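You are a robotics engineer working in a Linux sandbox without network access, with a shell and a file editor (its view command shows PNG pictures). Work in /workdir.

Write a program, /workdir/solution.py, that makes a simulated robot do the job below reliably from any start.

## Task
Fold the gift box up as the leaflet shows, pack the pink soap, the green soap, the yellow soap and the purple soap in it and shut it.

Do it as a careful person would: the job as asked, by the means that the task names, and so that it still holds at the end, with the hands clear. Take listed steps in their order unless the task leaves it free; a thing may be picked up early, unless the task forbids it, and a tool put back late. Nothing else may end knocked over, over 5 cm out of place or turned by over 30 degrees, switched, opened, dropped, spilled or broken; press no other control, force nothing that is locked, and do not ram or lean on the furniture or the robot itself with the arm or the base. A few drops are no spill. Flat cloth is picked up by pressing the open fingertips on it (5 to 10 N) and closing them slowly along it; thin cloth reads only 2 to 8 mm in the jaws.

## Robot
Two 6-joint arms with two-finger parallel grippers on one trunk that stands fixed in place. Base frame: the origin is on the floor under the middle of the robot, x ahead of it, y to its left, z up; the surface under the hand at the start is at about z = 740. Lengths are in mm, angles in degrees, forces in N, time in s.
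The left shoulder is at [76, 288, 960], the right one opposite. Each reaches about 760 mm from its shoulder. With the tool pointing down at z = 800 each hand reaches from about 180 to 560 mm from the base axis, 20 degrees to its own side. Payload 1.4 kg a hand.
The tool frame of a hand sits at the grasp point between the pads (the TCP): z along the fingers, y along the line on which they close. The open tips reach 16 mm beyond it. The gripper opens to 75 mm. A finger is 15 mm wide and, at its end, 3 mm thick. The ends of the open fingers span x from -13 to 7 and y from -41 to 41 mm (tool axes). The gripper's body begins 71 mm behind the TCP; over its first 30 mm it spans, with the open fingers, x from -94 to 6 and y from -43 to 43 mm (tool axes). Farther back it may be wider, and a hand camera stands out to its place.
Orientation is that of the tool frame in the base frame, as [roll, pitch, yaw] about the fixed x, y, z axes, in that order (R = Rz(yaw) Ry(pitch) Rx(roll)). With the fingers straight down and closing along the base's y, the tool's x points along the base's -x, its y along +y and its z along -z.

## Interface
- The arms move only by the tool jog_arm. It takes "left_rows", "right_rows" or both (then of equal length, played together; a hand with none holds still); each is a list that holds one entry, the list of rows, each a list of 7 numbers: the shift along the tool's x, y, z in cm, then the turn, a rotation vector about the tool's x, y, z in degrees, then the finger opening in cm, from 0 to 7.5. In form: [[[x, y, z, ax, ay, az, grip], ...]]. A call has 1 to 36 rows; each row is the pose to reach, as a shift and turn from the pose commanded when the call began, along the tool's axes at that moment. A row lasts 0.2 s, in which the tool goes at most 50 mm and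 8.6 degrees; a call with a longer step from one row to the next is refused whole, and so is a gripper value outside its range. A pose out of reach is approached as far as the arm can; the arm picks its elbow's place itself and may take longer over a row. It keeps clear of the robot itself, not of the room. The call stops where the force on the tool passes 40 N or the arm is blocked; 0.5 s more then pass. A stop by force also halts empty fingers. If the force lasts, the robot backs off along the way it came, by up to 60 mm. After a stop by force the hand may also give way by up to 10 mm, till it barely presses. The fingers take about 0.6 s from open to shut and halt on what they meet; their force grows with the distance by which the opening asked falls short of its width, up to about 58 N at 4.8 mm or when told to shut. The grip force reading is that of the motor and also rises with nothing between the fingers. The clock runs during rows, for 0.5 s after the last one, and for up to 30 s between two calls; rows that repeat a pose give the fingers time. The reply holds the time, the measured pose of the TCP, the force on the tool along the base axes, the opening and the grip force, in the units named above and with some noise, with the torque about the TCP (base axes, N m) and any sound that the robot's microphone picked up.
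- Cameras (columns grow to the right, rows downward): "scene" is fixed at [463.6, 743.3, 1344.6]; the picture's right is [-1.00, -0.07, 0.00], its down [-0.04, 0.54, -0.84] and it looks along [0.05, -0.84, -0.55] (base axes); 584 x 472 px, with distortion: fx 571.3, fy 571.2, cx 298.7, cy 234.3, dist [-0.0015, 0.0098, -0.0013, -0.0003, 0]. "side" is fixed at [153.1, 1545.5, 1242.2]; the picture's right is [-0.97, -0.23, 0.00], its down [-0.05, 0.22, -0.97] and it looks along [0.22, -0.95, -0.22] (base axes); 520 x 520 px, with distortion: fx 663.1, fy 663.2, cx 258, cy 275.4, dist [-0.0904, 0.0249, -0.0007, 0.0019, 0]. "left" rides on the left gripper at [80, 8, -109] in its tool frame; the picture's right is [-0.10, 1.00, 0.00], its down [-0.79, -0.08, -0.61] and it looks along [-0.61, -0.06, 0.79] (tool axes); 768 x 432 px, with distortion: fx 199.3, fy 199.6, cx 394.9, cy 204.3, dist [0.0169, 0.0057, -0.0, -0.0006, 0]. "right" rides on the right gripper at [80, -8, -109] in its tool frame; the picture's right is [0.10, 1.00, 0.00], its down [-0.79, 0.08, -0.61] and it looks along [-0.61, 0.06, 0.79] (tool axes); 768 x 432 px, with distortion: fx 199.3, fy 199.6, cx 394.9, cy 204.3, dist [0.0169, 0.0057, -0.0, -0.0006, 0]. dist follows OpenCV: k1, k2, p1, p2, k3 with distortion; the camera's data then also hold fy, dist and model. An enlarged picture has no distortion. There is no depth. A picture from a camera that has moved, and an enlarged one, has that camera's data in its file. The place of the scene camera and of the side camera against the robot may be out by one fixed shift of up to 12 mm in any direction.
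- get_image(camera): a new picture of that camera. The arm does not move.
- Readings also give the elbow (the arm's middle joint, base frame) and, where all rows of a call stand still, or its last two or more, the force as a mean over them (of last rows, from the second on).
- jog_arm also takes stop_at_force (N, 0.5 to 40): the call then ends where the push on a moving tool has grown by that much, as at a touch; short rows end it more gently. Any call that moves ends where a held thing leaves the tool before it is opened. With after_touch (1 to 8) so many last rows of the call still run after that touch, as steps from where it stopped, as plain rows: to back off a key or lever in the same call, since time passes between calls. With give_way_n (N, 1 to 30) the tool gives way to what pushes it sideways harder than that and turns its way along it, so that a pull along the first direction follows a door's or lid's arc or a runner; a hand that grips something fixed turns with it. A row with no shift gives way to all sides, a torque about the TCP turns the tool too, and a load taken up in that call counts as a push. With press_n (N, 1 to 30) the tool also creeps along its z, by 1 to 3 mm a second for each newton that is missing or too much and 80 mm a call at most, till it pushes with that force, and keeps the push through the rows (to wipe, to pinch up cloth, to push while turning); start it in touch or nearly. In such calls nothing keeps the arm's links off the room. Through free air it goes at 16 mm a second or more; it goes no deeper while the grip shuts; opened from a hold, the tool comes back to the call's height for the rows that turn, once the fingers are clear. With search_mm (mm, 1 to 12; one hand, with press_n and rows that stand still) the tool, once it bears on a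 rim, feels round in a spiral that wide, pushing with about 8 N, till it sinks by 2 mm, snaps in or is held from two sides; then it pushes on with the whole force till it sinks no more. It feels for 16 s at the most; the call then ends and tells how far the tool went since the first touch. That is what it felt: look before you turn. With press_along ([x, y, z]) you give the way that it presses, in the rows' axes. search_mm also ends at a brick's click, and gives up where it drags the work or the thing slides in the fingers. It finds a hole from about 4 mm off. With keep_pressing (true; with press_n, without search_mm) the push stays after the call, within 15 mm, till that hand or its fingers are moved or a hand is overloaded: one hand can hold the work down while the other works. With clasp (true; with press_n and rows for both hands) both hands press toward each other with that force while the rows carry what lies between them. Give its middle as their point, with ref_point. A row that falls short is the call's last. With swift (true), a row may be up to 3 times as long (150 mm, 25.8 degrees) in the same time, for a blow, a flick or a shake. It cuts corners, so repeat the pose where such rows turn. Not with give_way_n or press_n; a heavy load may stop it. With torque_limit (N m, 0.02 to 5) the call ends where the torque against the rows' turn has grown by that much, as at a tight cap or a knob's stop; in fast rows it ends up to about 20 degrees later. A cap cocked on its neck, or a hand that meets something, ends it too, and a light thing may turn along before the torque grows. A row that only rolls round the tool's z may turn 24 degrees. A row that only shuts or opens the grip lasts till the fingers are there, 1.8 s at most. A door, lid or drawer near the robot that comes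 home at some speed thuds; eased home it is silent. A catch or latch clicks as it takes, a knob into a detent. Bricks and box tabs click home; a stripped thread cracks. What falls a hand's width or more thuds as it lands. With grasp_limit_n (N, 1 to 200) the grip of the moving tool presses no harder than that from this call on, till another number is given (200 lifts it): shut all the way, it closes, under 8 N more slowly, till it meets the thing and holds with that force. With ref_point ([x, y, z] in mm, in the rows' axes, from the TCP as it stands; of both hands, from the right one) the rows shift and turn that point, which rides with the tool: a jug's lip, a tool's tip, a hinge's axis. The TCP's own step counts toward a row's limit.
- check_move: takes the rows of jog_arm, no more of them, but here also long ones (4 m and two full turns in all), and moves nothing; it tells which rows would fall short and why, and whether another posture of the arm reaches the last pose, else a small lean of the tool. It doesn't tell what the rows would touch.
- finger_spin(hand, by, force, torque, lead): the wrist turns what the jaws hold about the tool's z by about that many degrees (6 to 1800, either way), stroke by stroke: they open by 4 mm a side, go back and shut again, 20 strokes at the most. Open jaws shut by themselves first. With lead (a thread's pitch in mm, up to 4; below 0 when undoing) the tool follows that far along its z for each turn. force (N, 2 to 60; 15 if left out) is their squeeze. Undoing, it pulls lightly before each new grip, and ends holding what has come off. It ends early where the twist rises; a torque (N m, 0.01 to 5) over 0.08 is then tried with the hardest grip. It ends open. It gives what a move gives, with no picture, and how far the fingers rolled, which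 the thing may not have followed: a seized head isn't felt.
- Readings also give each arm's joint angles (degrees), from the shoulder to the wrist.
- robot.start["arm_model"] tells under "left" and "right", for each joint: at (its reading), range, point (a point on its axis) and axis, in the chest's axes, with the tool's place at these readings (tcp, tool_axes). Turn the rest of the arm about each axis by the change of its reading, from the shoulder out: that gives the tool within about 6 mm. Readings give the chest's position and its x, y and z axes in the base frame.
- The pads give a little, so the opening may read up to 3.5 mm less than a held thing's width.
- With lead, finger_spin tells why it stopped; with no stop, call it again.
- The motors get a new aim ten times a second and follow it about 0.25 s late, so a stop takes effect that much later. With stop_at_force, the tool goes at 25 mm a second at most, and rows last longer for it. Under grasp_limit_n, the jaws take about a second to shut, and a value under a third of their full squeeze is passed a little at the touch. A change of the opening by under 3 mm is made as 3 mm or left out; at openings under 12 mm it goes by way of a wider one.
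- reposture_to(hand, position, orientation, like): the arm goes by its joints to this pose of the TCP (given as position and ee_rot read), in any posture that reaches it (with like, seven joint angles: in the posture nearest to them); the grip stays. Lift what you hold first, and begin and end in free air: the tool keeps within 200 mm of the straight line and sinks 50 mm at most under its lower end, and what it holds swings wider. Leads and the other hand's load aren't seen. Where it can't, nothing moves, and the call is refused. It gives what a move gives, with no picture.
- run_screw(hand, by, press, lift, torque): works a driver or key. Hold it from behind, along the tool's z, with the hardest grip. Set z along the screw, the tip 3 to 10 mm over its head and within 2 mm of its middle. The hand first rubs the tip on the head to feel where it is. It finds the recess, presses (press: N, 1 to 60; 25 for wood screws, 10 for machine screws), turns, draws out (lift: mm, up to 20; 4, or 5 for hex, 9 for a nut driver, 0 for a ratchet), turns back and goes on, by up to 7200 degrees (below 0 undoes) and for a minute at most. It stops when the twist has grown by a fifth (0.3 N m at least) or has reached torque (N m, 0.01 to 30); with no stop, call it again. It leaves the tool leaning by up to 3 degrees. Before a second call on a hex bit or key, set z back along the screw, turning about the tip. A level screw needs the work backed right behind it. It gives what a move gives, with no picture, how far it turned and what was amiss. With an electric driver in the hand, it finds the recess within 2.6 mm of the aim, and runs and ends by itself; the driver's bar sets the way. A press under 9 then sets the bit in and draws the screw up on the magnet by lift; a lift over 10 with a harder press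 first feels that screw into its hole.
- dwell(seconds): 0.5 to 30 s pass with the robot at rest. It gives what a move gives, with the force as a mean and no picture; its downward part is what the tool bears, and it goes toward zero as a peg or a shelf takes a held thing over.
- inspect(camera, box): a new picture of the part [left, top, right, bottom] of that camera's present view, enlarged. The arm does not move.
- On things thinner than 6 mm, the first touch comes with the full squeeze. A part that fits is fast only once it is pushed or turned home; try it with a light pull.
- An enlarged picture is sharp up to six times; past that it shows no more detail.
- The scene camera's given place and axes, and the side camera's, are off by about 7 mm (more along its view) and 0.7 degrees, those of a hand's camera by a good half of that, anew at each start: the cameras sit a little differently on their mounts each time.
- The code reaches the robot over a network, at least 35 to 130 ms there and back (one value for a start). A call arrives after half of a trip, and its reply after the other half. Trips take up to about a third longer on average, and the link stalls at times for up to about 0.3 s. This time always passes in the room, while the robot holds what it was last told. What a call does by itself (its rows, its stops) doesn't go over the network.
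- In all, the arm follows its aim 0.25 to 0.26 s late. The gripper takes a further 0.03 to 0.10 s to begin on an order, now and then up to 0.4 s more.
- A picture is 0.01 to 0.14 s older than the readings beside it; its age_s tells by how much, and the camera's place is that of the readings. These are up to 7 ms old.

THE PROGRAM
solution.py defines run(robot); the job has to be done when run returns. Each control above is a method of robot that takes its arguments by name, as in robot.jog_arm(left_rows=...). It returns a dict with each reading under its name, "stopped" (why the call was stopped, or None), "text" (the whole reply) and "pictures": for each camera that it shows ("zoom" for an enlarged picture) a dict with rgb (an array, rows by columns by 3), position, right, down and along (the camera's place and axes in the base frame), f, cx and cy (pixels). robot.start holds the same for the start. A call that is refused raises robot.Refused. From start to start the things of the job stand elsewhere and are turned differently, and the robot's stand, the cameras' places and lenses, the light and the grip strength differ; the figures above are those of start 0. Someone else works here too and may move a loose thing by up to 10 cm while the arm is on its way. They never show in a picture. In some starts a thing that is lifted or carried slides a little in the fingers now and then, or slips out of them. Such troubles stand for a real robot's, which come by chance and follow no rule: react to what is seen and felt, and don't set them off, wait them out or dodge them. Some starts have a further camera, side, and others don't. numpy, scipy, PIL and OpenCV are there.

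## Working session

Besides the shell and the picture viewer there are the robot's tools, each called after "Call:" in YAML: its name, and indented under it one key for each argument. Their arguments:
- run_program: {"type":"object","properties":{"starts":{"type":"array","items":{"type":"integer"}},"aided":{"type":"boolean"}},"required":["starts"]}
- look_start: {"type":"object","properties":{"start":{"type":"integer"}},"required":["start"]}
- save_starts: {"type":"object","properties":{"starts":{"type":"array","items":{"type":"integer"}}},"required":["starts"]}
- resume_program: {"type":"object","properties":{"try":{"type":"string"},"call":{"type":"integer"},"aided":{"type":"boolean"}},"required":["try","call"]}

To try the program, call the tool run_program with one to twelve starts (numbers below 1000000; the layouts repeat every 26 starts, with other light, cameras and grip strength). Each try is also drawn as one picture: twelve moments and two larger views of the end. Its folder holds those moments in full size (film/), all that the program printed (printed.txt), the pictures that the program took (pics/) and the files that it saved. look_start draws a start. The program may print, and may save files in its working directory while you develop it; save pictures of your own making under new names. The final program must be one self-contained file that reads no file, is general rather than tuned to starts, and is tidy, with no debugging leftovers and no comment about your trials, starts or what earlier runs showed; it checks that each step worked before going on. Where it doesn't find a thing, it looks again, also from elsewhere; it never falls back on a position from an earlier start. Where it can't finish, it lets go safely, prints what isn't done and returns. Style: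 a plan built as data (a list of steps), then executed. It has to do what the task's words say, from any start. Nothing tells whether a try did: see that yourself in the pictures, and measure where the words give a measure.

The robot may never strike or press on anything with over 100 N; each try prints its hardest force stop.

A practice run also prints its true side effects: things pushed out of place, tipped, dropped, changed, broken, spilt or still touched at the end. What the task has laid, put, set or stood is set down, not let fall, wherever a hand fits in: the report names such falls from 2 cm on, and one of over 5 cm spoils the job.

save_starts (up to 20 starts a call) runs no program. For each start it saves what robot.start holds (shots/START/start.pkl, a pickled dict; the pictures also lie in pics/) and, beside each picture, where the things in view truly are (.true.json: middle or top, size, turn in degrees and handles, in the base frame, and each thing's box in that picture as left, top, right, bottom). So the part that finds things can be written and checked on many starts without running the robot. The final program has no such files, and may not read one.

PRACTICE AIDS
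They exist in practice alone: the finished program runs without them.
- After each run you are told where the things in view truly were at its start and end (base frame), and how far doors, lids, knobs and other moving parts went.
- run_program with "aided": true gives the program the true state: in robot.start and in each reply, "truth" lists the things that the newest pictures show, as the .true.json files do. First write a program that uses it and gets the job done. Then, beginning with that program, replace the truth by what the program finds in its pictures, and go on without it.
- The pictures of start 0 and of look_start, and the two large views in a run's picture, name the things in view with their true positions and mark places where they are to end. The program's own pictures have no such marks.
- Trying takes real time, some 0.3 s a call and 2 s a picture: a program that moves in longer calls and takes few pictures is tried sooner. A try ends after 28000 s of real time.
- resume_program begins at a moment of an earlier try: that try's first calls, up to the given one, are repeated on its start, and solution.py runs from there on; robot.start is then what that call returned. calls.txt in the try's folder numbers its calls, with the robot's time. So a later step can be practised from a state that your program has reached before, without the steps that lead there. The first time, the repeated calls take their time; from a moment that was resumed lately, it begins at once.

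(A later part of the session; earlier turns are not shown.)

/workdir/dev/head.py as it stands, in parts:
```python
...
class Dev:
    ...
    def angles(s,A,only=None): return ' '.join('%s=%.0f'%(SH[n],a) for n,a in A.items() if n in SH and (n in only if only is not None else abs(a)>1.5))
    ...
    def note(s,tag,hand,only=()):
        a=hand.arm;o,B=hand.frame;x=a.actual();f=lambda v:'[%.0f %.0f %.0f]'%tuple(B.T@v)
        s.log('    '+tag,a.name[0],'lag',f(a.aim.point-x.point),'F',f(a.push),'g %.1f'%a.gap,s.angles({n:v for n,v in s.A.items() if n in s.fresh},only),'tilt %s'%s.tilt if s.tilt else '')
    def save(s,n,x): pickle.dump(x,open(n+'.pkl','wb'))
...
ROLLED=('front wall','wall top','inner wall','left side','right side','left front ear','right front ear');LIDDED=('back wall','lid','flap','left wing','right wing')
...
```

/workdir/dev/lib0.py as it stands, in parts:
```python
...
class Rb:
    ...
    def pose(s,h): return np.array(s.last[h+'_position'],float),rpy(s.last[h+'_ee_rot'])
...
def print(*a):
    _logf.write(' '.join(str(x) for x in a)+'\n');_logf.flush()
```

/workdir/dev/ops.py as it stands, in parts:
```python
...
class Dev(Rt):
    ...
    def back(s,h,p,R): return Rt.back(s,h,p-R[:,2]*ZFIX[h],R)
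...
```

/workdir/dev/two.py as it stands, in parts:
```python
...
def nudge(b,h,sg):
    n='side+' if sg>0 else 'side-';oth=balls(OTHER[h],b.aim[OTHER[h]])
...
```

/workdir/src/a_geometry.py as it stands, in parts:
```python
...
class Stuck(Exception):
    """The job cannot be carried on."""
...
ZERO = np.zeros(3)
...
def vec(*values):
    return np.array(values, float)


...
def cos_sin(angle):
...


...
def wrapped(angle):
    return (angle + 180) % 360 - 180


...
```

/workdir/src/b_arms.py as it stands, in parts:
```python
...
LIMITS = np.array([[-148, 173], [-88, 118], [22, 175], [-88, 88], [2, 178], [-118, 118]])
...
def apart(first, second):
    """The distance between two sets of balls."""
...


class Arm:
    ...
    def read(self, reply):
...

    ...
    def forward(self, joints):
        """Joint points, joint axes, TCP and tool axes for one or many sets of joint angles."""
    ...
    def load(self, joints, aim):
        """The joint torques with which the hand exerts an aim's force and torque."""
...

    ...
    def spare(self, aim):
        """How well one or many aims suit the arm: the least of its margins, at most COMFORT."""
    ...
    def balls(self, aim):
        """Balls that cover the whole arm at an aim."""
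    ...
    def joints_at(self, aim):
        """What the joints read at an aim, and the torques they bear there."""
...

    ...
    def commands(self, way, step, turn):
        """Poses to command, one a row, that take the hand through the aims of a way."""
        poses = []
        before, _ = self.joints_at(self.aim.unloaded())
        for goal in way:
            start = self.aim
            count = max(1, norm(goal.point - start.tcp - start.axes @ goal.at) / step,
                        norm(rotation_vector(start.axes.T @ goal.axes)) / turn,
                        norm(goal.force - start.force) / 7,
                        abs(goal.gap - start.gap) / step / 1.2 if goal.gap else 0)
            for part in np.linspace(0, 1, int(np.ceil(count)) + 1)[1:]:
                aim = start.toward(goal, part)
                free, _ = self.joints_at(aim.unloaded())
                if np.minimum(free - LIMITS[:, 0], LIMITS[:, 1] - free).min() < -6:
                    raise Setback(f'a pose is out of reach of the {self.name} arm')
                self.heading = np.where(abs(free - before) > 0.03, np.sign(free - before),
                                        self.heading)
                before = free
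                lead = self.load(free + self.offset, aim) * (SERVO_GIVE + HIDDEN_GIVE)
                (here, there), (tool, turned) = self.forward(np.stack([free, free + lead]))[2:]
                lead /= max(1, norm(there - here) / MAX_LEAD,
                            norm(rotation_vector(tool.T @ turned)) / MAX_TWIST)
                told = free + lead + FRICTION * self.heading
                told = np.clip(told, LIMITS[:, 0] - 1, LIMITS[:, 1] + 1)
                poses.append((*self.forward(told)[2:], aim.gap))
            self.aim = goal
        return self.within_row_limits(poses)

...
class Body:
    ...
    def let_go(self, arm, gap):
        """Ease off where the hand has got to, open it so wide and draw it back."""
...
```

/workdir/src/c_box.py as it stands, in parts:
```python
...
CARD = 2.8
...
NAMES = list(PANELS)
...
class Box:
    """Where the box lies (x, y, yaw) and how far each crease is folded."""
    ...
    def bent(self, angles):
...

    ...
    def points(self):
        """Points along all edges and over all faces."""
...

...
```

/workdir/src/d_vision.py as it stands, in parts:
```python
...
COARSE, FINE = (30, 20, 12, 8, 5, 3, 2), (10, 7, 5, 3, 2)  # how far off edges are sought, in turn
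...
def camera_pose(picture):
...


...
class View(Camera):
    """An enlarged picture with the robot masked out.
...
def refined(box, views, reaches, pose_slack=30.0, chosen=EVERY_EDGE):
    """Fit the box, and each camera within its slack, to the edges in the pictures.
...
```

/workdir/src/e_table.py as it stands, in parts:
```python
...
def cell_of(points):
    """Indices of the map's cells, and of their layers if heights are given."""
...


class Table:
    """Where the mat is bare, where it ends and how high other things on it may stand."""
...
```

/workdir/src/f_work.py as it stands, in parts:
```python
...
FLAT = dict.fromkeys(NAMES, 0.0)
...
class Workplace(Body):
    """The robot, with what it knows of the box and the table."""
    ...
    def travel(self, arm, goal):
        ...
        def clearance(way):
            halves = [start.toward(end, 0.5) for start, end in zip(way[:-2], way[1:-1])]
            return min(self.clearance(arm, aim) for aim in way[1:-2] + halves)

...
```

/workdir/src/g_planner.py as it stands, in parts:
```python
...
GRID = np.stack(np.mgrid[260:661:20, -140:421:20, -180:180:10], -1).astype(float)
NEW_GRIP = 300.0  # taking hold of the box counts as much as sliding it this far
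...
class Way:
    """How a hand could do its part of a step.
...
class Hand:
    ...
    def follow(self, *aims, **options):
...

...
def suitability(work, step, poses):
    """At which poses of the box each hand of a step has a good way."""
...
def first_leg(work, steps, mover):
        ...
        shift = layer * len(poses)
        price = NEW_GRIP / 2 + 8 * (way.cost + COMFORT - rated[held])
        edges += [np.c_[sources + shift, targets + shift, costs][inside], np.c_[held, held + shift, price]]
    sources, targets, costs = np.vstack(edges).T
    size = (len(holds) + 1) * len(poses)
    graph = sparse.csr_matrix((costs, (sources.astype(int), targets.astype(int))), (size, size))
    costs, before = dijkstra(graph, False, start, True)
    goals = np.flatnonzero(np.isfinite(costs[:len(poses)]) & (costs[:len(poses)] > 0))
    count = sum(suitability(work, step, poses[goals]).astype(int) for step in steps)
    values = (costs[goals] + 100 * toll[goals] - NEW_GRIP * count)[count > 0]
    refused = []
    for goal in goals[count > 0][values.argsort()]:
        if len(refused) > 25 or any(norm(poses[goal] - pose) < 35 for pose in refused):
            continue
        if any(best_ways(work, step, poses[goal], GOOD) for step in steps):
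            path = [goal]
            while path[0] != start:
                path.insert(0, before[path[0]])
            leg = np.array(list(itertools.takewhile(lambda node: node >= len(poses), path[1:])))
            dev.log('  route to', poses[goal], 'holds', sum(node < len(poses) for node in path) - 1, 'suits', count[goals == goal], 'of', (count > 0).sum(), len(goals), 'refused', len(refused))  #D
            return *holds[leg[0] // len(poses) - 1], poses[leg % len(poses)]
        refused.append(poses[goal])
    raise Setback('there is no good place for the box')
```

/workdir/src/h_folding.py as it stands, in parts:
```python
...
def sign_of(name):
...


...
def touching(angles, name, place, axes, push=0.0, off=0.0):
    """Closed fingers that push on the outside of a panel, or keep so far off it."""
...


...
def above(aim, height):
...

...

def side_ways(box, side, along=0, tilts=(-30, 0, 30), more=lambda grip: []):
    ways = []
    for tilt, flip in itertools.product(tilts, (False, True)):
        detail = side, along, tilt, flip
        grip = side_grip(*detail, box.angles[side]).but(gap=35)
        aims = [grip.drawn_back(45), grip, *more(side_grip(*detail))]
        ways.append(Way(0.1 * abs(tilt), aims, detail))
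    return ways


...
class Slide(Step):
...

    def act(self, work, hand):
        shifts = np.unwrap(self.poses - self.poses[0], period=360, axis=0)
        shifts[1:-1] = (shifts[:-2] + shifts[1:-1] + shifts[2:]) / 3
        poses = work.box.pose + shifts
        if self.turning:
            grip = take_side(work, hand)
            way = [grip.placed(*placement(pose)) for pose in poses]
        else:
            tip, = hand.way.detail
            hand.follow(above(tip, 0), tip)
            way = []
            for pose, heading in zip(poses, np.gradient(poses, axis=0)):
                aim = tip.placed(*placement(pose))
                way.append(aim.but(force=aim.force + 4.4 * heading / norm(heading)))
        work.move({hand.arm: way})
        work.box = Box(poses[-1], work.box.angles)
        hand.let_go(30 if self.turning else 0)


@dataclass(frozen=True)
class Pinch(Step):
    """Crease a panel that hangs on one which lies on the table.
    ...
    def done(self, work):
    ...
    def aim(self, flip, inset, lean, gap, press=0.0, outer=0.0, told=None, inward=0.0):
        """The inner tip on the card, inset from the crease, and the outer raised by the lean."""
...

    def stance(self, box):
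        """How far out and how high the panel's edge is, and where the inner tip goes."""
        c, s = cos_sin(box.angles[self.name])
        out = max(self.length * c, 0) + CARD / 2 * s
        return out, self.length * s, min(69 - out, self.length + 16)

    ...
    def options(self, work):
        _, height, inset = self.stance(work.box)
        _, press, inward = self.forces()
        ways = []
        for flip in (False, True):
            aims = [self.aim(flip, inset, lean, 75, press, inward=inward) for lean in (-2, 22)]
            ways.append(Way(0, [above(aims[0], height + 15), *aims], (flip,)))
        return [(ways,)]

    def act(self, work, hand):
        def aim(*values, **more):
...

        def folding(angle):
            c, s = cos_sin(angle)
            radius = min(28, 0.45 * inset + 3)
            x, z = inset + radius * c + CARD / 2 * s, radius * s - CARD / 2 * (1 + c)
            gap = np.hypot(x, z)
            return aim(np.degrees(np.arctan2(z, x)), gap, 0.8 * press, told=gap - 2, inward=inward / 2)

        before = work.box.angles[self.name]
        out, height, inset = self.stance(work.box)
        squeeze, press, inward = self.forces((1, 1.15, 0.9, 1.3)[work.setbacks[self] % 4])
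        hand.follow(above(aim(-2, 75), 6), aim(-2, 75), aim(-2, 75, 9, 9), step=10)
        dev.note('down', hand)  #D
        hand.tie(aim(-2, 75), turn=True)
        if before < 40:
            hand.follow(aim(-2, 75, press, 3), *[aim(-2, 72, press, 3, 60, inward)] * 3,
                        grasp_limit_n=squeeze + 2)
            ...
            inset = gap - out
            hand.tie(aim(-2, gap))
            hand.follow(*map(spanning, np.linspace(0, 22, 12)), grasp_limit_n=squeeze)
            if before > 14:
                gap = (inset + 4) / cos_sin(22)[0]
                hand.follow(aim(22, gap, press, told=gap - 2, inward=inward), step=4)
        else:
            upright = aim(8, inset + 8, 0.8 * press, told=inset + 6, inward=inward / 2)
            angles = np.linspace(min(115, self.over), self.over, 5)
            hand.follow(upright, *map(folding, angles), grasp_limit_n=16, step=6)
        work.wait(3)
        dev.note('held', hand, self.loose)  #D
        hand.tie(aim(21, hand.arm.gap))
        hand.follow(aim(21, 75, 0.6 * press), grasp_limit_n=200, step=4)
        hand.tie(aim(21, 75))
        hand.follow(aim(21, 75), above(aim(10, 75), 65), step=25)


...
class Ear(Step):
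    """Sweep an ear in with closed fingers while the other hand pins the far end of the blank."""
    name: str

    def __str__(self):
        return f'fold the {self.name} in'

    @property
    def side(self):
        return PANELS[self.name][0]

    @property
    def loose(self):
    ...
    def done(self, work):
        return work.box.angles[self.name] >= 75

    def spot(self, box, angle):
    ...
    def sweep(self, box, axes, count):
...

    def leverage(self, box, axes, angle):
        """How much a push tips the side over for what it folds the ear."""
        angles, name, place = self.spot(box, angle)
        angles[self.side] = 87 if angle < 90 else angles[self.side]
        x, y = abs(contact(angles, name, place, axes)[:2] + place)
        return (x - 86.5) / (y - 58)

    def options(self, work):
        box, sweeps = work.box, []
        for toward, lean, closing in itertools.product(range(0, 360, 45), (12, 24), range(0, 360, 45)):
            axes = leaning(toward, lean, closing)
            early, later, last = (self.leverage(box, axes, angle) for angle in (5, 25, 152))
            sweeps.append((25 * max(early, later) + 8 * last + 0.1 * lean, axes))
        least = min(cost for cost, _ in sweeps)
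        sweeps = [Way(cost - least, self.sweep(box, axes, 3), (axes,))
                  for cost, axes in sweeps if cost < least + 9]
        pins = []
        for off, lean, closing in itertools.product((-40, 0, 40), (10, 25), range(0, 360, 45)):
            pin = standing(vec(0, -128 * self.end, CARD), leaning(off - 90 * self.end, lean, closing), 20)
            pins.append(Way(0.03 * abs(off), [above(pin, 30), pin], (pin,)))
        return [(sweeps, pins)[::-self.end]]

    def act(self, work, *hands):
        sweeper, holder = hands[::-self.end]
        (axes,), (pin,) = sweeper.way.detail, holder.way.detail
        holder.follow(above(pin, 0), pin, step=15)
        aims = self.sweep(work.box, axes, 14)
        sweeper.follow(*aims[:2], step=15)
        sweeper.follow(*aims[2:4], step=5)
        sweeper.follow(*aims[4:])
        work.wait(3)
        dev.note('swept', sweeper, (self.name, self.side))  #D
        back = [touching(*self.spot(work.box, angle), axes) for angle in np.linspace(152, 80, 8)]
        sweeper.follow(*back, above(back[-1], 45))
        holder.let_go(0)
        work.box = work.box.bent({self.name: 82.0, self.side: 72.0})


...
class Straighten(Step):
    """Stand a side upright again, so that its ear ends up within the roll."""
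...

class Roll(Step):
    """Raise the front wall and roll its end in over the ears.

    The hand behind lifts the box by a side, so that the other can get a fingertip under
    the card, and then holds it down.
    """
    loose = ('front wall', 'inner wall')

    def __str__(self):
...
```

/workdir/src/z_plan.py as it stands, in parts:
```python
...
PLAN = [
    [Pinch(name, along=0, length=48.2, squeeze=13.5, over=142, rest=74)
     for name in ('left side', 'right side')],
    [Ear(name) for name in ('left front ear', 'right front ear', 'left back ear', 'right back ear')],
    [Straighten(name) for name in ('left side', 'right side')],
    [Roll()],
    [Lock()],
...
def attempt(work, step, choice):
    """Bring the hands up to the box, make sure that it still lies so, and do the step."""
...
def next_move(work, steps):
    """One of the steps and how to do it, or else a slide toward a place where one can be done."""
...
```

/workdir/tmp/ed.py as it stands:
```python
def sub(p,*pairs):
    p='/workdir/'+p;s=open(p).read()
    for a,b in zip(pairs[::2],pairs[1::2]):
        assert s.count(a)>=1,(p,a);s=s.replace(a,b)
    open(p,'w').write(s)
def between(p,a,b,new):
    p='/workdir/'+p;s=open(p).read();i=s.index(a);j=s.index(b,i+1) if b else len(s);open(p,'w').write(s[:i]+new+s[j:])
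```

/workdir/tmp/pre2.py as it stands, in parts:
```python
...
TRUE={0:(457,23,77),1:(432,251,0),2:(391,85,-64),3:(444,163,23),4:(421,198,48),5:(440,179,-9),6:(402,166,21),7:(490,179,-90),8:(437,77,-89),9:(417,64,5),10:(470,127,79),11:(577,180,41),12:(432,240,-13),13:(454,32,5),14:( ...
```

```bash
cd /workdir && cat > dev/mock.py <<'EOF'
"""planning dry run with a kinematic robot: python3 dev/mock.py N..."""
exec(open('/workdir/tmp/pre2.py').read())
src=open('/workdir/src/z_plan.py').read();exec(src);ROLLED=LIDDED=()
class D(_D):
    def log(s,*a):
        if VERB and not str(a[0]).startswith('    '): print(*a)
dev=D();VERB='-v' in sys.argv
def one(n):
    st=pickle.load(open(f'/workdir/shots/{n}/start.pkl','rb'))
    class Rob:
        start=st;rows=0
        def jog_arm(s,**k):
            r=dict(st,stopped=None,text='');s.rows+=max(len(v[0]) for n,v in k.items() if 'rows' in n)+3
            for a in w.arms:
                p,R=a.forward(a.joints_at(a.aim)[0])[2:];r[a.name+'_position']=p;r[a.name+'_ee_rot']=Rotation.from_matrix(R).as_euler('xyz',degrees=True);r[a.name+'_finger_gap']=a.aim.gap if a.aim.gap<55 else 70
            s.last=r;return r
        def dwell(s,seconds): return s.last
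    w=Workplace(Rob());balls=np.vstack([a.balls(a.aim) for a in w.arms])
    V=[View(st['pictures'][c],*camera_pose(st['pictures'][c]),balls,sl) for c,sl in(('left',(10,3)),('right',(10,3)),('scene',(6,.6)))]
    b,_=refined(Box(vec(*TRUE[n]),FLAT),V,COARSE);w.box=b;w.table=Table(V,b);w.look=lambda *a,**k:True;w.settle=lambda a:None
    out=[];t0=time.time()
    try:
        for stage in PLAN:
            for _ in range(30):
                steps=[s for s in stage if not s.done(w)]
                if not steps: break
                step,choice=next_move(w,steps);dev.log(step if type(step) is not Slide else 'slide',w.box.pose,'%.0f'%(time.time()-t0));attempt(w,step,choice)
                if type(step) is Slide: out.append('>%d,%d,%d'%(*w.box.pose[:2],wrapped(w.box.pose[2])));continue
                if type(step) is Pinch:
                    a=w.box.angles[step.name];w.box=w.box.bent({step.name:a+23 if a<40 else step.rest+5})
                    if a<40 and not step.done(w): continue
                if type(step) is Lock: w.clicks=2
                out.append(type(step).__name__[:2]+''.join(a.name[0] for a,_ in choice))
            else: raise Stuck('loop')
    except (Setback,Stuck) as e: out.append('FAIL %s: %s'%(steps[0],e))
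    print(n,TRUE[n],' '.join(out),'| %.0fs cpu %.0fs robot'%(time.time()-t0,w.robot.rows*.2),flush=True)
for n in sys.argv[1:]:
    if n.isdigit(): one(int(n))
EOF
OMP_NUM_THREADS=1 timeout 550 python3 dev/mock.py 22 -v 2>&1 | tail -70
```

```text
  way left [False] cost 0.0 rating [12.]
fold the left side up [404.6 126.  -90. ] 0
  way left [False] cost 0.0 rating [12.]
fold the left side up [404.6 126.  -90. ] 1
  way left [False] cost 0.0 rating [12.]
  route to [ 384.6  146.  -100. ] holds 1 suits [1] of 1102 2490 refused 0
slide [404.6 126.  -90. ] 1
  way left ['left side', 0, 0, True] cost 0.0 rating [12.]
fold the right side up [ 384.6  146.  -100. ] 2
  way left [True] cost 0.0 rating [9.7]
fold the right side up [ 384.6  146.  -100. ] 2
  way left [True] cost 0.0 rating [10.1]
fold the right side up [ 384.6  146.  -100. ] 2
  way left [True] cost 0.0 rating [11.4]
  route to [384.6 166.  -10. ] holds 1 suits [4] of 1448 3294 refused 0
slide [ 384.6  146.  -100. ] 6
  way left ['left side', 0, 0, True] cost 0.0 rating [12.]
fold the left front ear in [384.6 166.  -10. ] 6
  way right [] cost 0.0 rating [9.7]
  way left [] cost 0.0 rating [12.]
fold the right front ear in [384.6 166.  -10. ] 7
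  way right [] cost 7.129374244662625 rating [12.]
  way left [] cost 0.0 rating [12.]
fold the left back ear in [384.6 166.  -10. ] 8
  way right [] cost 0.0 rating [12.]
  way left [] cost 0.0 rating [12.]
fold the right back ear in [384.6 166.  -10. ] 9
  way right [] cost 0.0 rating [12.]
  way left [] cost 7.147935351885394 rating [12.]
straighten the left side [384.6 166.  -10. ] 10
  way left ['left side', 0, -30, True] cost 3.0 rating [12.]
  route to [384.6 166.    0. ] holds 1 suits [1] of 2611 3302 refused 0
slide [384.6 166.  -10. ] 12
  way left ['left side', 0, 0, False] cost 0.0 rating [12.]
straighten the right side [384.6 166.    0. ] 12
  way left ['right side', 0, -30, False] cost 3.0 rating [9.9]
roll the front wall over the ears [384.6 166.    0. ] 12
  way right [-15, 90, -20] cost 4.0 rating [4.2]
  way left ['left side', 22, -30, True] cost 3.0 rating [12.]
click the tabs into their slots [384.6 166.    0. ] 13
  way left [] cost 0.0 rating [12.]
fold the left wing up [384.6 166.    0. ] 14
  way left [False] cost 0.0 rating [12.]
fold the left wing up [384.6 166.    0. ] 14
  way left [False] cost 0.0 rating [12.]
fold the left wing up [384.6 166.    0. ] 14
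  way left [False] cost 0.0 rating [12.]
  route to [384.6 106.   30. ] holds 1 suits [1] of 2000 5674 refused 0
slide [384.6 166.    0. ] 15
  way left ['left side', 0, 0, False] cost 0.0 rating [12.]
fold the right wing up [384.6 106.   30. ] 15
  way left [False] cost 0.0 rating [9.5]
fold the right wing up [384.6 106.   30. ] 16
  way left [False] cost 0.0 rating [9.9]
fold the right wing up [384.6 106.   30. ] 16
  way left [False] cost 0.0 rating [11.3]
  route to [384.6 106.   20. ] holds 1 suits [1] of 1842 6047 refused 0
slide [384.6 106.   30. ] 17
  way left ['left side', 0, 0, False] cost 0.0 rating [12.]
fold the flap up [384.6 106.   20. ] 17
  way left [False] cost 0.0 rating [12.]
fold the flap up [384.6 106.   20. ] 18
  way left [False] cost 0.0 rating [12.]
raise the back wall [384.6 106.   20. ] 18
  way right [90, -10] cost 2.0 rating [12.]
  way left [90, 20] cost 4.0 rating [12.]
shut the lid [384.6 106.   20. ] 18
  way right [90, 0] cost 0.0 rating [12.]
  way left [90, 10] cost 5.0 rating [11.9]
22 (401, 130, -90) Pil >384,145,-99 Pil >384,165,-9 Earl Earl Earl Earl Stl >384,165,0 Stl Rorl Lol Pil >384,105,30 Pil >384,105,20 Pil Barl Shrl | 19s cpu 587s robot
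```

```bash
cd /workdir && python3 - <<'EOF'
exec(open('/workdir/tmp/ed.py').read())
sub('src/g_planner.py','''    count = sum(suitability(work, step, poses[goals]).astype(int) for step in steps)
    values = (costs[goals] + 100 * toll[goals] - NEW_GRIP * count)[count > 0]
    refused = []
    for goal in goals[count > 0][values.argsort()]:
''','''    count = np.zeros(len(poses))
    count[goals] = sum(suitability(work, step, poses[goals]).astype(int) for step in steps)
    around = ndimage.uniform_filter(count.reshape(GRID.shape[:3]), 3, mode=('nearest', 'nearest', 'wrap'))
    goals = np.flatnonzero(count)
    values = costs[goals] + 100 * toll[goals] - NEW_GRIP * around.ravel()[goals]
    refused = []
    for goal in goals[values.argsort()]:
''',"count[goals == goal], 'of', (count > 0).sum(), len(goals)","count[goal], 'of', len(goals)")
EOF
export OMP_NUM_THREADS=1 OPENBLAS_NUM_THREADS=1; (timeout 570 python3 dev/mock.py $(seq 0 2 25) > tmp/m0.txt 2>&1 &  timeout 570 python3 dev/mock.py $(seq 1 2 25) > tmp/m1.txt 2>&1; wait); sort -n tmp/m0.txt tmp/m1.txt | cut -c1-330
```

```text
0 (457, 23, 77) FAIL fold the left side up: a pose is out of reach of the left arm | 1s cpu 36s robot
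1 (432, 251, 0) Pil >372,294,-80 Pil >392,214,-40 Earl Earl Earl >472,214,0 Earl Stl >412,214,29 Stl >372,214,0 Rorl Lol Pil >492,214,69 Pil Pil >452,154,19 Barl Shrl | 23s cpu 615s robot
2 (391, 85, -64) Pil >363,144,-103 Pil >423,144,-3 Earl Earl Earl Earl Stl >383,144,16 Stl Rorl Lol Pil >483,144,66 Pil Pil >463,124,26 Barl Shrl | 17s cpu 564s robot
3 (444, 163, 23) Pil >450,175,82 Pil Earl >430,155,132 Ealr Ealr Ealr Str Stl >350,175,2 Rorl Lol >530,175,72 Pil Pil Pil >490,115,22 Barl Shrl | 20s cpu 586s robot
4 (421, 198, 48) Pil >448,188,88 Pil >428,168,-11 Earl Earl Earl Earl Stl >388,188,18 Stl >368,208,-11 Rorl Lol Pil >308,308,-101 Pil >408,388,168 Pil >388,348,178 Balr >448,148,18 Shrl | 25s cpu 660s robot
5 (440, 179, -9) Pil >381,271,-89 Pil Earl >441,131,-9 Earl Earl Earl Stl >421,131,20 Stl Rorl Lol Pil >481,131,60 Pil Pil >501,71,30 Barl Shrl | 18s cpu 587s robot
6 (402, 166, 21) Pil >445,327,101 Pil >425,127,-8 Earl Earl Earl Earl Stl >405,147,21 Stl Rorl Lol Pil FAIL fold the right wing up: a pose is out of reach of the right arm | 14s cpu 409s robot
7 (490, 179, -90) Pil >437,217,-109 Pil Ealr >417,197,-59 Earl Earl >457,217,0 Earl Stl >437,217,30 Stl >377,217,-9 Rorl Lol Pil >497,137,60 Pil Pil FAIL raise the back wall: a pose is out of reach of the right arm | 24s cpu 545s robot
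8 (437, 77, -89) Pil >386,32,-88 FAIL fold the right side up: a pose is out of reach of the right arm | 2s cpu 95s robot
9 (417, 64, 5) Pil >359,22,-54 Pir Earl Earl >399,82,-4 Earl Earl Str >399,82,15 Stl Rorl Lol Pil >459,22,45 Pil Pil >459,22,25 Barl Shrl | 18s cpu 585s robot
10 (470, 127, 79) FAIL fold the left side up: the right hand has no free way | 0s cpu 0s robot
11 (577, 180, 41) FAIL fold the left side up: the right hand has no free way | 1s cpu 0s robot
12 (432, 240, -13) Pil >437,181,67 Pil Earl >377,221,-22 Earl Earl Earl Stl >357,261,-32 Stl >357,201,-12 Rorl Lol Pil >297,341,-82 Pil >357,161,-2 Pil Barl Shrl | 18s cpu 606s robot
13 (454, 32, 5) FAIL fold the left side up: a pose is out of reach of the left arm | 1s cpu 38s robot
14 (505, 203, 132) FAIL fold the left side up: a pose is out of reach of the left arm | 1s cpu 36s robot
15 (499, 68, -8) FAIL fold the left side up: a pose is out of reach of the left arm | 1s cpu 38s robot
16 (532, 185, -67) FAIL fold the left side up: a pose is out of reach of the left arm | 0s cpu 37s robot
17 (481, 248, 95) Pil >463,276,74 Pil >403,176,-5 Earl Earl Earl Earl Stl >403,196,24 Stl Rorl Lol >523,256,74 Pil Pil Pil >463,136,24 Barl Shrl | 18s cpu 582s robot
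18 (452, 226, 32) Pil >463,179,81 Pil Earl >363,199,-8 Earl Earl Earl Stl Stl FAIL roll the front wall over the ears: there is no good place for the box | 11s cpu 279s robot
19 (477, 80, -42) FAIL fold the left side up: a pose is out of reach of the left arm | 1s cpu 42s robot
20 (494, 29, -27) FAIL fold the left side up: the right hand has no free way | 0s cpu 0s robot
21 (415, 97, -96) Pil >379,145,-116 Pil Ealr >459,125,-16 Earl Earl Earl Stl >399,145,-46 Str >379,205,-6 Rorl Lol Pil >479,85,53 Pil Pil >499,45,33 Barl Shrl | 24s cpu 620s robot
22 (401, 130, -90) Pil >404,185,-109 Pil Ealr >424,165,-9 Earl Earl Earl Stl >404,165,20 Stl >384,165,-9 Rorl Lol Pil >464,85,50 Pil Pil >484,85,30 Barl Shrl | 21s cpu 603s robot
23 (475, 98, 102) FAIL fold the left side up: a pose is out of reach of the left arm | 1s cpu 37s robot
24 (502, 113, -23) FAIL fold the left side up: a pose is out of reach of the left arm | 1s cpu 43s robot
25 (475, 129, -21) Pil >419,242,-101 Pil FAIL fold the left front ear in: a pose is out of reach of the left arm | 3s cpu 132s robot
```

```bash
cd /workdir && python3 - <<'EOF'
exec(open('/workdir/tmp/ed.py').read())
between('src/h_folding.py','@dataclass(frozen=True)\nclass Straighten','class Roll(Step)','')
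sub('src/h_folding.py','''    """Sweep an ear in with closed fingers while the other hand pins the far end of the blank."""''','''    """Sweep an ear in with closed fingers while the other hand pins the far end of the blank.

    That bends the side out, so the fingers then push it upright again.
    """''','''        return work.box.angles[self.name] >= 75
''','''        return min(work.box.angles[self.name], work.box.angles[self.side] + 3) >= 75
''','''    def leverage(self''','''    def nudge(self, axes):
        place = 118 * sign_of(self.name), 25 * self.end
        near = touching({self.side: 66}, self.side, place, axes, off=8)
        return [above(near, 45), near, touching({self.side: 94}, self.side, place, axes, 3)]

    def leverage(self''','''self.sweep(box, axes, 3), (axes,))''','''self.sweep(box, axes, 3) + self.nudge(axes)[1:], (axes,))''','''        sweeper.follow(*back, above(back[-1], 45))
        holder.let_go(0)
        work.box = work.box.bent({self.name: 82.0, self.side: 72.0})''','''        over, near, upright = self.nudge(axes)
        sweeper.follow(*back, above(back[-1], 50), over, near)
        sweeper.follow(upright, upright, step=6)
        dev.note('nudged', sweeper, (self.name, self.side))  #D
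        sweeper.follow(near, over)
        holder.let_go(0)
        work.box = work.box.bent({self.name: 82.0, self.side: 79.0})''','''def side_ways(box, side, along=0, tilts=(-30, 0, 30)''','''def side_ways(box, side, along=0, tilts=(-30, -15, 0, 15, 30)''')
sub('src/z_plan.py',"""    [Straighten(name) for name in ('left side', 'right side')],\n""","")
sub('dev/mock.py',"except (Setback,Stuck) as e: out","except (Setback,Stuck) as e:\n        if VERB: import traceback;traceback.print_exc();tb=e.__traceback__;exec('while tb.tb_next: tb=tb.tb_next',globals(),d:={'tb':tb});L=d['tb'].tb_frame.f_locals;print({k:v for k,v in L.items() if k in('free','before','room','part')},[(round(o[0])) for o in L.get('options',[])])\n        out")
EOF
export OMP_NUM_THREADS=1; for n in 0 8 10 25; do python3 dev/mock.py $n -v 2>&1 | grep -v "^  *\^\|way \|fold the" | grep -v "^    " | tail -9 | cut -c1-250; done
```

```text
Traceback (most recent call last):
  File "/workdir/dev/mock.py", line 27, in one
  File "<string>", line 35, in attempt
  File "/workdir/src/h_folding.py", line 205, in act
  File "/workdir/src/g_planner.py", line 33, in follow
  File "/workdir/src/b_arms.py", line 279, in move
  File "/workdir/src/b_arms.py", line 228, in commands
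Setback: a pose is out of reach of the left arm
{'before': array([ 31.7,  80.8,  25.3,  81.3, 109.6,  20.3]), 'part': np.float64(0.8), 'free': array([ 33.1,  87. ,  11.7,  91. , 113.5,  22.4])} []
  File "<string>", line 35, in attempt
  File "/workdir/src/h_folding.py", line 205, in act
  File "/workdir/src/g_planner.py", line 33, in follow
  File "/workdir/src/b_arms.py", line 279, in move
  File "/workdir/src/b_arms.py", line 228, in commands
Setback: a pose is out of reach of the right arm
  route to [386.8  32.1 -88.5] holds 1 suits 1.0 of 1450 refused 0
slide [446.8  72.1 -88.5] 2
{'before': array([ 42.9,  77.4,  33.8,  86.5, 108.4,  44.1]), 'part': np.float64(1.0), 'free': array([ 44.1,  88. ,  11.4, 102. , 111.1,  46.4])} []
Traceback (most recent call last):
  File "/workdir/dev/mock.py", line 27, in one
  File "<string>", line 25, in attempt
  File "/workdir/src/f_work.py", line 114, in park
  File "/workdir/src/f_work.py", line 98, in travel
Setback: the right hand has no free way
{'room': np.float64(-92.10054094188422)} [-92, -92, -92, -92, -92, -92]
  File "/workdir/src/h_folding.py", line 296, in act
  File "/workdir/src/g_planner.py", line 52, in let_go
  File "/workdir/src/b_arms.py", line 317, in let_go
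  File "/workdir/src/b_arms.py", line 279, in move
  File "/workdir/src/b_arms.py", line 228, in commands
Setback: a pose is out of reach of the left arm
  route to [ 419.3  242.1 -101.4] holds 1 suits 1.0 of 1213 refused 0
slide [479.3 122.1 -21.4] 2
{'before': array([ 7.4, 76.7, 28.2, 82.8, 96.9, 86.5]), 'part': np.float64(0.6666666666666666), 'free': array([ 7.6, 81.8, 13.8, 92. , 96.8, 86.7])} []
```

```bash
cd /workdir && cat tools_m.py | head -20; cat tmp/t.py; cat > tmp/t.py <<'EOF'
exec(open('/workdir/tmp/pre2.py').read())
ims=[]
for n in (10,11,20,18):
    st=pickle.load(open(f'/workdir/shots/{n}/start.pkl','rb'))
    class R: start=st
    w=Workplace(R);balls=np.vstack([a.balls(a.aim) for a in w.arms])
    V=[View(st['pictures'][c],*camera_pose(st['pictures'][c]),balls,sl) for c,sl in(('left',(10,3)),('right',(10,3)),('scene',(6,.6)))]
    b,_=refined(Box(vec(*TRUE[n]),FLAT),V,COARSE);T=Table(V,b)
    m=np.dstack([np.clip(T.height*1.2,0,255)+40*(T.height>0),100*(T.inland>0),T.height*0]).clip(0,255).astype(np.uint8);m[cell_of(b.points()[:,:2])]=255
    ims+=[Image.fromarray(m[::-1,::-1]).resize((440,300),0),Image.fromarray(st['pictures']['scene']['rgb']).resize((400,300)),Image.fromarray(st['pictures']['right']['rgb']).resize((520,300))]
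W=Image.new('RGB',(1360,1200))
for k,i in enumerate(ims): W.paste(i,((0,440,840)[k%3],k//3*300))
W.save('/workdir/tmp/a.png')
EOF
python3 tmp/t.py
```

```text
import sys
from PIL import Image, ImageDraw
def montage(files, out, cols=4, scale=1.0, labels=None):
    ims=[Image.open(f).convert('RGB') if isinstance(f,str) else f for f in files]
    ims=[i.resize((int(i.width*scale),int(i.height*scale)),Image.LANCZOS) for i in ims]
    w=max(i.width for i in ims);h=max(i.height for i in ims)
    rows=(len(ims)+cols-1)//cols
    M=Image.new('RGB',(w*cols,h*rows))
    d=ImageDraw.Draw(M)
    for k,i in enumerate(ims):
        M.paste(i,((k%cols)*w,(k//cols)*h))
        lab=labels[k] if labels else (files[k][-34:] if isinstance(files[k],str) else str(k))
        d.text(((k%cols)*w+3,(k//cols)*h+3),lab,fill=(255,255,0))
    M.save(out)
if __name__=='__main__':
    montage(sys.argv[4:],sys.argv[1],int(sys.argv[2]),float(sys.argv[3]))
exec(open('/workdir/tmp/pre2.py').read())
for s in(24,16):
  d=f'runs/060_start{s}';o=[]
  for n in range(4,24):
    v=loadview(d,n);b=Box(vec(*TRUE[s]),FLAT);b,_=refined(slid(b,[v],24),[v],COARSE);due,sh=support(b,[v]);o.append(round(sh.sum()/due.sum(),2))
  print(np.array(o)*100)
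ims=[]
for s in(0,1,7,11,16,24):
    d=f'runs/060_start{s}';V=[loadview(d,n) for n in(1,2,3)];b,_=refined(Box(vec(*TRUE[s]),FLAT),V,COARSE)
    W=[loadview(d,n) for n in range(4,24)];W=[v for v in W if (refined(b,[v],COARSE,pose_slack=.01),(lambda x:x[1].sum()>.7*x[0].sum())(support(b,[v])))[1]]
    for VV in(V,V+W):
        T=Table(VV,b);im=np.dstack([np.clip(T.height*2,0,255),(T.inland>0)*110,(T.height>0)*120]).astype(np.uint8);im[cell_of(b.points()[:,:2])]=255;ims.append(Image.fromarray(im[::-1,::-1]))
montage(ims,'tmp/a.png',4,1.6)
```

View /workdir/tmp/a.png

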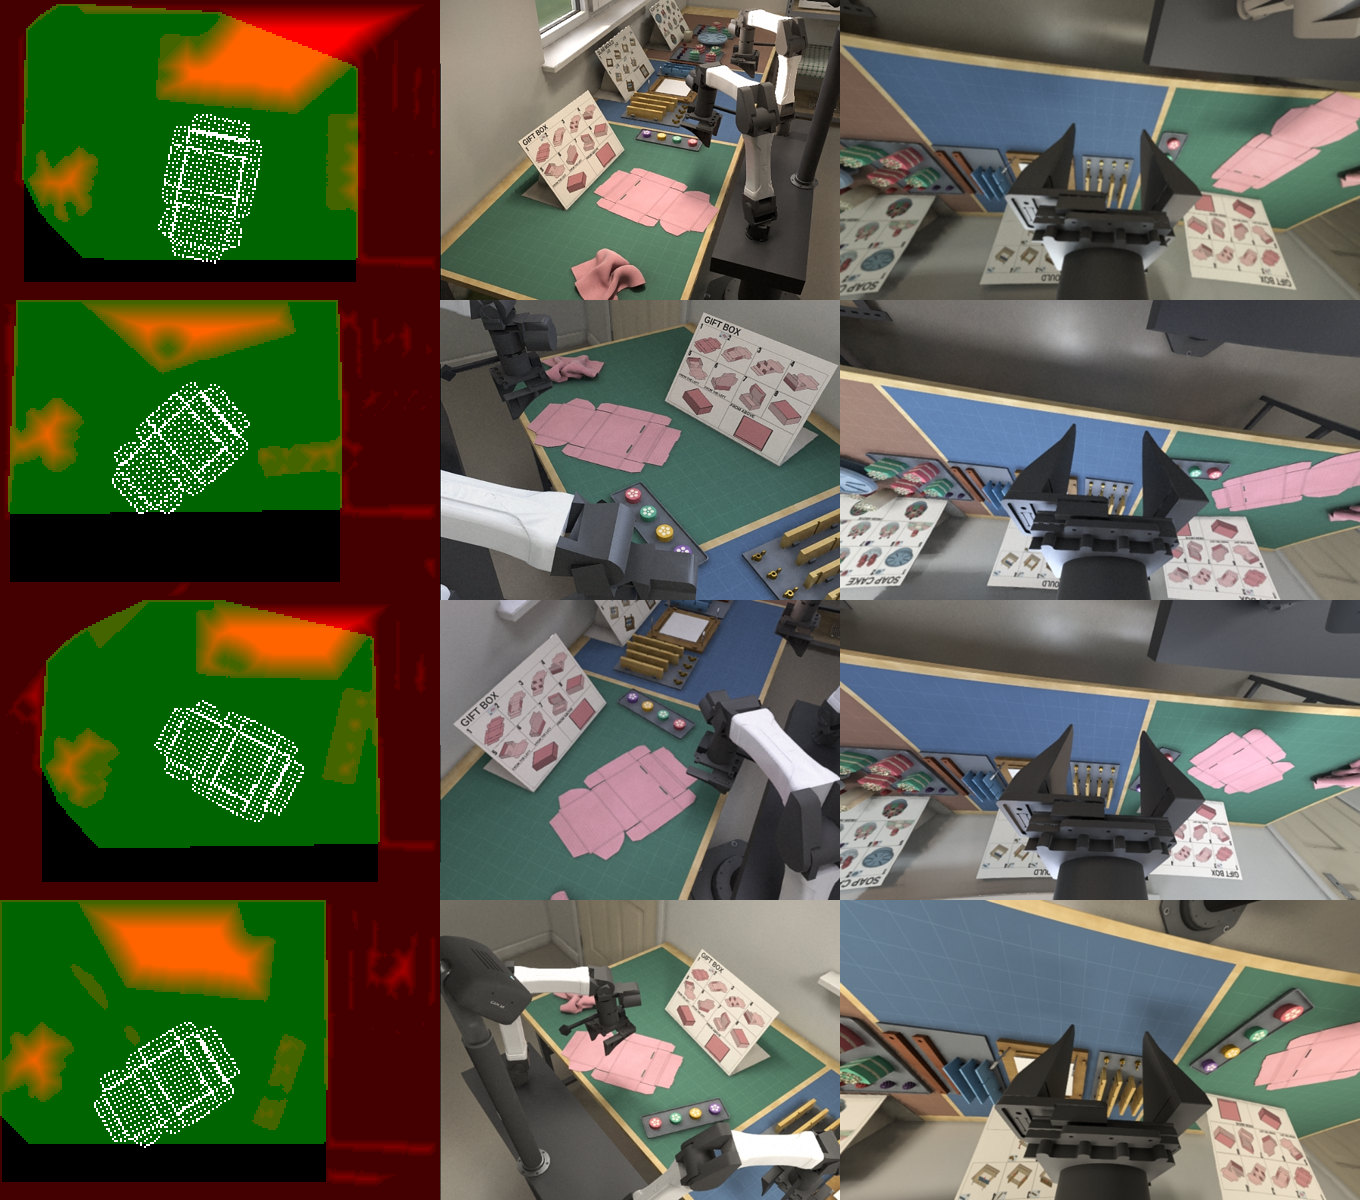

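```bash
cd /workdir && cat > tmp/t.py <<'EOF'
exec(open('/workdir/tmp/pre2.py').read())
for n in (10,11,20,1,2):
    st=pickle.load(open(f'/workdir/shots/{n}/start.pkl','rb'))
    class R: start=st
    w=Workplace(R)
    for a in w.arms: print(n,a.name,a.aim.point,a.joints,a.spare(a.aim),apart(*[x.balls(x.aim) for x in w.arms]))
EOF
python3 tmp/t.py
```

```text
10 left [ 266.5   54.8 1005.3] [44.3 18.  78.3 84.  89.9 44.1] -3.0801240984220186 311.8928140368289
10 right [ 214.  -509.5 1025. ] [-46.1   3.3  91.3  84.5  90.7 -46.1] -29.924652956742094 311.8928140368289
11 left [305.7 136.2 986.4] [29.6 13.2 88.7 78.  90.2 29.5] 9.929174236063204 396.14389478532934
11 right [ 257.3 -471.4  982.1] [-35.1   4.5  99.8  75.   90.5 -34.9] -8.307947585889565 396.14389478532934
20 left [273.7  10.7 954.8] [48.4 25.7 78.9 75.3 90.3 48.2] -0.11709116043851964 269.98742805350594
20 right [ 212.1 -510.4 1012.5] [-46.4   2.7  94.7  81.5  90.8 -46.3] -30.76677422603788 269.98742805350594
1 left [ 286.2  171.3 1013.7] [25.2  6.2 90.9 82.8 89.6 25.2] 5.131683905774665 419.1707092992776
1 right [ 279.9 -439.6 1004.3] [-27.4   5.3  93.9  80.1  90.7 -27.4] 3.0545627403623143 419.1707092992776
2 left [323.1  84.4 954.5] [35.  22.7 83.4 73.7 89.8 34.9] 12.0 125.67935568603443
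2 right [ 283.4 -175.4 1019.5] [24.8  5.6 90.3 84.2 89.7 24.8] 3.7117810695215354 125.67935568603443
```

```bash
cd /workdir && python3 - <<'EOF'
exec(open('/workdir/tmp/ed.py').read())
sub('src/f_work.py',"zip(way[:-2], way[1:-1])]","zip(way[1:-3], way[2:-2])]")
sub('src/b_arms.py',"""                if np.minimum(free - LIMITS[:, 0], LIMITS[:, 1] - free).min() < -6:
""","""                beyond = np.maximum(LIMITS[:, 0] - free, free - LIMITS[:, 1]).max()
                if beyond > (8 if aim.force.any() else 30):
""")
between('src/h_folding.py',"    def stance(self, box):","    def act(self, work, hand):",'''    def stance(self, angle):
        """How far out and how high the panel's edge is, and where the inner tip goes."""
        c, s = cos_sin(angle)
        out = max(self.length * c, 0) + CARD / 2 * s
        return out, self.length * s, min(69 - out, self.length + 16)

    def forces(self, effort=1.0):
        """Squeeze, press on the inner tip and push toward it."""
        squeeze = self.squeeze * effort
        return squeeze, 10 + 1.08 * squeeze, 0.36 * squeeze

    def options(self, work):
        _, height, inset = self.stance(work.box.angles[self.name])
        _, press, inward = self.forces()
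        ways = []
        for flip in (False, True):
            aims = [self.aim(flip, each, lean, 75, press, inward=inward)
                    for each in (inset, self.stance(60)[2]) for lean in (-2, 22)]
            ways.append(Way(0, [above(aims[0], height + 15), *aims], (flip,)))
        return [(ways,)]

''')
sub('src/h_folding.py',"self.stance(work.box)","self.stance(before)")
EOF
export OMP_NUM_THREADS=1 OPENBLAS_NUM_THREADS=1; (timeout 570 python3 dev/mock.py 0 6 8 10 14 16 18 20 24 > tmp/m0.txt 2>&1 &  timeout 570 python3 dev/mock.py 7 11 13 15 19 23 25 > tmp/m1.txt 2>&1; wait); sort -n tmp/m0.txt tmp/m1.txt | cut -c1-330
```

```text
0 (457, 23, 77) FAIL fold the left side up: a pose is out of reach of the left arm | 1s cpu 36s robot
6 (402, 166, 21) Pil >445,327,101 Pil >445,127,-8 Earl Earl Earl >385,127,-8 Earl Rorl Lol Pil >505,147,61 Pil Pil >465,127,21 Barl Shrl | 21s cpu 600s robot
7 (490, 179, -90) Pil >437,217,-109 Pil Ealr >417,197,-59 Earl Earl >477,197,-9 Earl >377,217,-9 Rorl Lol Pil >497,137,60 Pil Pil >457,137,20 Barl Shrl | 27s cpu 614s robot
8 (437, 77, -89) Pil >426,132,-128 Pil Ealr >406,132,161 Ealr Ealr Ealr >446,92,-148 Rolr Lol >486,112,141 Pir Pil Pir Balr >486,72,151 Shlr | 26s cpu 589s robot
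10 (470, 127, 79) Pil >459,161,48 Pil Earl >399,81,-21 Earl Earl Earl Rorl Lol Pil >459,61,48 Pil Pil >479,61,28 Barl Shrl | 19s cpu 576s robot
11 (577, 180, 41) >517,202,41 FAIL fold the left side up: a pose is out of reach of the left arm | 1s cpu 48s robot
13 (454, 32, 5) >441,43,5 FAIL fold the left side up: a pose is out of reach of the left arm | 2s cpu 55s robot
14 (505, 203, 132) FAIL fold the left side up: a pose is out of reach of the left arm | 0s cpu 36s robot
15 (499, 68, -8) FAIL fold the left side up: a pose is out of reach of the left arm | 1s cpu 38s robot
16 (532, 185, -67) >491,178,-66 Pil >451,258,-106 Pil >411,198,-36 Earl Earl Earl >471,198,-6 Earl >411,178,-6 Rorl Lol >571,178,73 Pil Pil Pil >491,98,23 Barl Shrl | 30s cpu 612s robot
18 (452, 226, 32) Pil >463,179,81 Pil Earl >363,199,-8 Earl Earl >383,199,-8 Earl FAIL roll the front wall over the ears: there is no good place for the box | 14s cpu 292s robot
19 (477, 80, -42) Pil >435,165,-121 Pil Ealr >395,165,158 Ealr Ealr Ealr >435,125,-141 Rolr Lol >495,145,138 Pir Pil Pir Balr >435,105,158 Shlr | 25s cpu 609s robot
20 (494, 29, -27) >456,66,-26 Pil >396,-13,-76 Pir Ealr >456,6,-16 Earl Earl Earl Rorl Lor FAIL fold the left wing up: a pose is out of reach of the left arm | 16s cpu 399s robot
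23 (475, 98, 102) FAIL fold the left side up: a pose is out of reach of the left arm | 1s cpu 37s robot
24 (502, 113, -23) FAIL fold the left side up: a pose is out of reach of the left arm | 1s cpu 39s robot
25 (475, 129, -21) Pil >419,242,-101 Pil Earl FAIL fold the left front ear in: the left hand has no free way | 4s cpu 140s robot
```

```bash
cd /workdir && export OMP_NUM_THREADS=1; for n in 0 24 25; do python3 dev/mock.py $n -v 2>&1 | grep -v "^  *\^\|way \|fold the" | grep -A1 "h_folding\|^{\|z_plan\|f_work" | cut -c1-250; done;  python3 dev/mock.py 18 -v 2>&1 | tail -3
```

```text
  File "/workdir/src/h_folding.py", line 206, in act
    hand.follow(upright, *map(folding, angles), grasp_limit_n=16, step=6)
--
{'before': array([ 31.7,  80.8,  25.3,  81.3, 109.6,  20.3]), 'part': np.float64(0.8), 'free': array([ 33.1,  87. ,  11.7,  91. , 113.5,  22.4])} []
  File "/workdir/src/h_folding.py", line 206, in act
    hand.follow(upright, *map(folding, angles), grasp_limit_n=16, step=6)
--
{'before': array([ 27. ,  78.2,  33.1,  94.5,  87.7, -85.9]), 'part': np.float64(1.0), 'free': array([ 26.9,  88.6,   8.9, 112.8,  87.5, -86.2])} []
  File "/workdir/src/f_work.py", line 114, in park
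    self.travel(arm, max(map(arm.aim_at, PARKING), key=lambda aim: merit(arm, aim)))
--
  File "/workdir/src/f_work.py", line 98, in travel
    raise Setback(f'the {arm.name} hand has no free way')
--
{'room': np.float64(-22.526738505110075)} [-23, -23, -23, -23, -23, -27]
  way left [] cost 6.773533727993154 rating [10.2]
{'before': array([-9999, -9999, -9999, ..., -9999, -9999, -9999], shape=(898884,), dtype=int32)} []
18 (452, 226, 32) Pil >463,179,81 Pil Earl >363,199,-8 Earl Earl >383,199,-8 Earl FAIL roll the front wall over the ears: there is no good place for the box | 14s cpu 292s robot
```

```bash
cd /workdir && python3 - <<'EOF'
exec(open('/workdir/tmp/ed.py').read())
between('src/h_folding.py',"        def folding(angle):","        before = work.box","")
between('src/h_folding.py',"    def options(self, work):\n        _, height, inset","    def act(self, work, hand):",'''    def folding(self, flip, inset, angle):
        """The outer tip on the face of the panel, which is folded over to an angle."""
        _, press, inward = self.forces()
        c, s = cos_sin(angle)
        radius = min(28, 0.45 * inset + 3)
        x, z = inset + radius * c + CARD / 2 * s, radius * s - CARD / 2 * (1 + c)
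        gap = np.hypot(x, z)
        return self.aim(flip, inset, np.degrees(np.arctan2(z, x)), gap, 0.8 * press,
                        told=gap - 2, inward=inward / 2)

    def options(self, work):
        _, height, inset = self.stance(work.box.angles[self.name])
        _, press, inward = self.forces()
        ways = []
        for flip in (False, True):
            aims = [self.aim(flip, inset, lean, 75, press, inward=inward) for lean in (-2, 22)]
            last = self.folding(flip, max(inset, self.stance(55)[2]), 125)
            ways.append(Way(0, [above(aims[0], height + 15), *aims, last], (flip,)))
        return [(ways,)]

''')
sub('src/h_folding.py',"""            angles = np.linspace(min(115, self.over), self.over, 5)
            hand.follow(upright, *map(folding, angles), grasp_limit_n=16, step=6)""","""            over = [self.folding(*hand.way.detail, inset, angle)
                    for angle in np.linspace(min(115, self.over), self.over, 5)]
            hand.follow(upright, *over, grasp_limit_n=16, step=6)""")
EOF
cat > tmp/smap.py <<'EOF'
exec(open('/workdir/tmp/pre2.py').read());exec(open('/workdir/src/z_plan.py').read())
st=pickle.load(open(f'/workdir/shots/22/start.pkl','rb'))
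class R: start=st
class T:
    def clearance(s,p,r=0): return np.full(p.shape[:-1],99.)
    def footing(s,p): return np.full(p.shape[:-1],99.)
w=Workplace(R);w.table=T()
A=dict(FLAT);states=[dict(A)]
for d in ({'left side':79,'right side':79},{n:82 for n in NAMES if 'ear' in n},{'front wall':90,'wall top':90,'inner wall':90},{},{'left wing':92,'right wing':92},{'flap':57},{'back wall':45,'lid':10}): A.update(d);states.append(dict(A))
steps=[(s,a) for stage,a in zip(PLAN,states) for s in stage]
P=GRID.reshape(-1,3);yaws=range(-180,180,20);W=np.zeros((len(steps)*22,len(yaws)*30,3),np.uint8)
for k,(s,a) in enumerate(steps):
    w.box=Box(ZERO,a);t=time.time();m=suitability(w,s,P).reshape(GRID.shape[:3]);print(k,s,m.sum(),'%.1f'%(time.time()-t))
    for j,y in enumerate(yaws):
        im=np.where(m[:,:,(y+180)//10,None],(255,255,255),(60,60,60+40*(y==0)));im[7,14]=(255,0,0);W[k*22:k*22+21,j*30:j*30+29]=im[::-1,::-1]
Image.fromarray(W).resize((W.shape[1]*3,W.shape[0]*3),0).save('/workdir/tmp/a.png')
EOF
python3 tmp/smap.py
```

```text
0 fold the left side up 3867 0.3
1 fold the right side up 3867 0.3
2 fold the left front ear in 3470 1.6
3 fold the right front ear in 3339 1.7
4 fold the left back ear in 3500 1.8
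5 fold the right back ear in 3653 1.9
6 roll the front wall over the ears 1636 2.4
7 click the tabs into their slots 11458 0.2
8 fold the left wing up 3392 0.3
9 fold the right wing up 3336 0.3
10 fold the flap up 3188 0.3
11 raise the back wall 3877 0.7
12 shut the lid 1311 0.9
```

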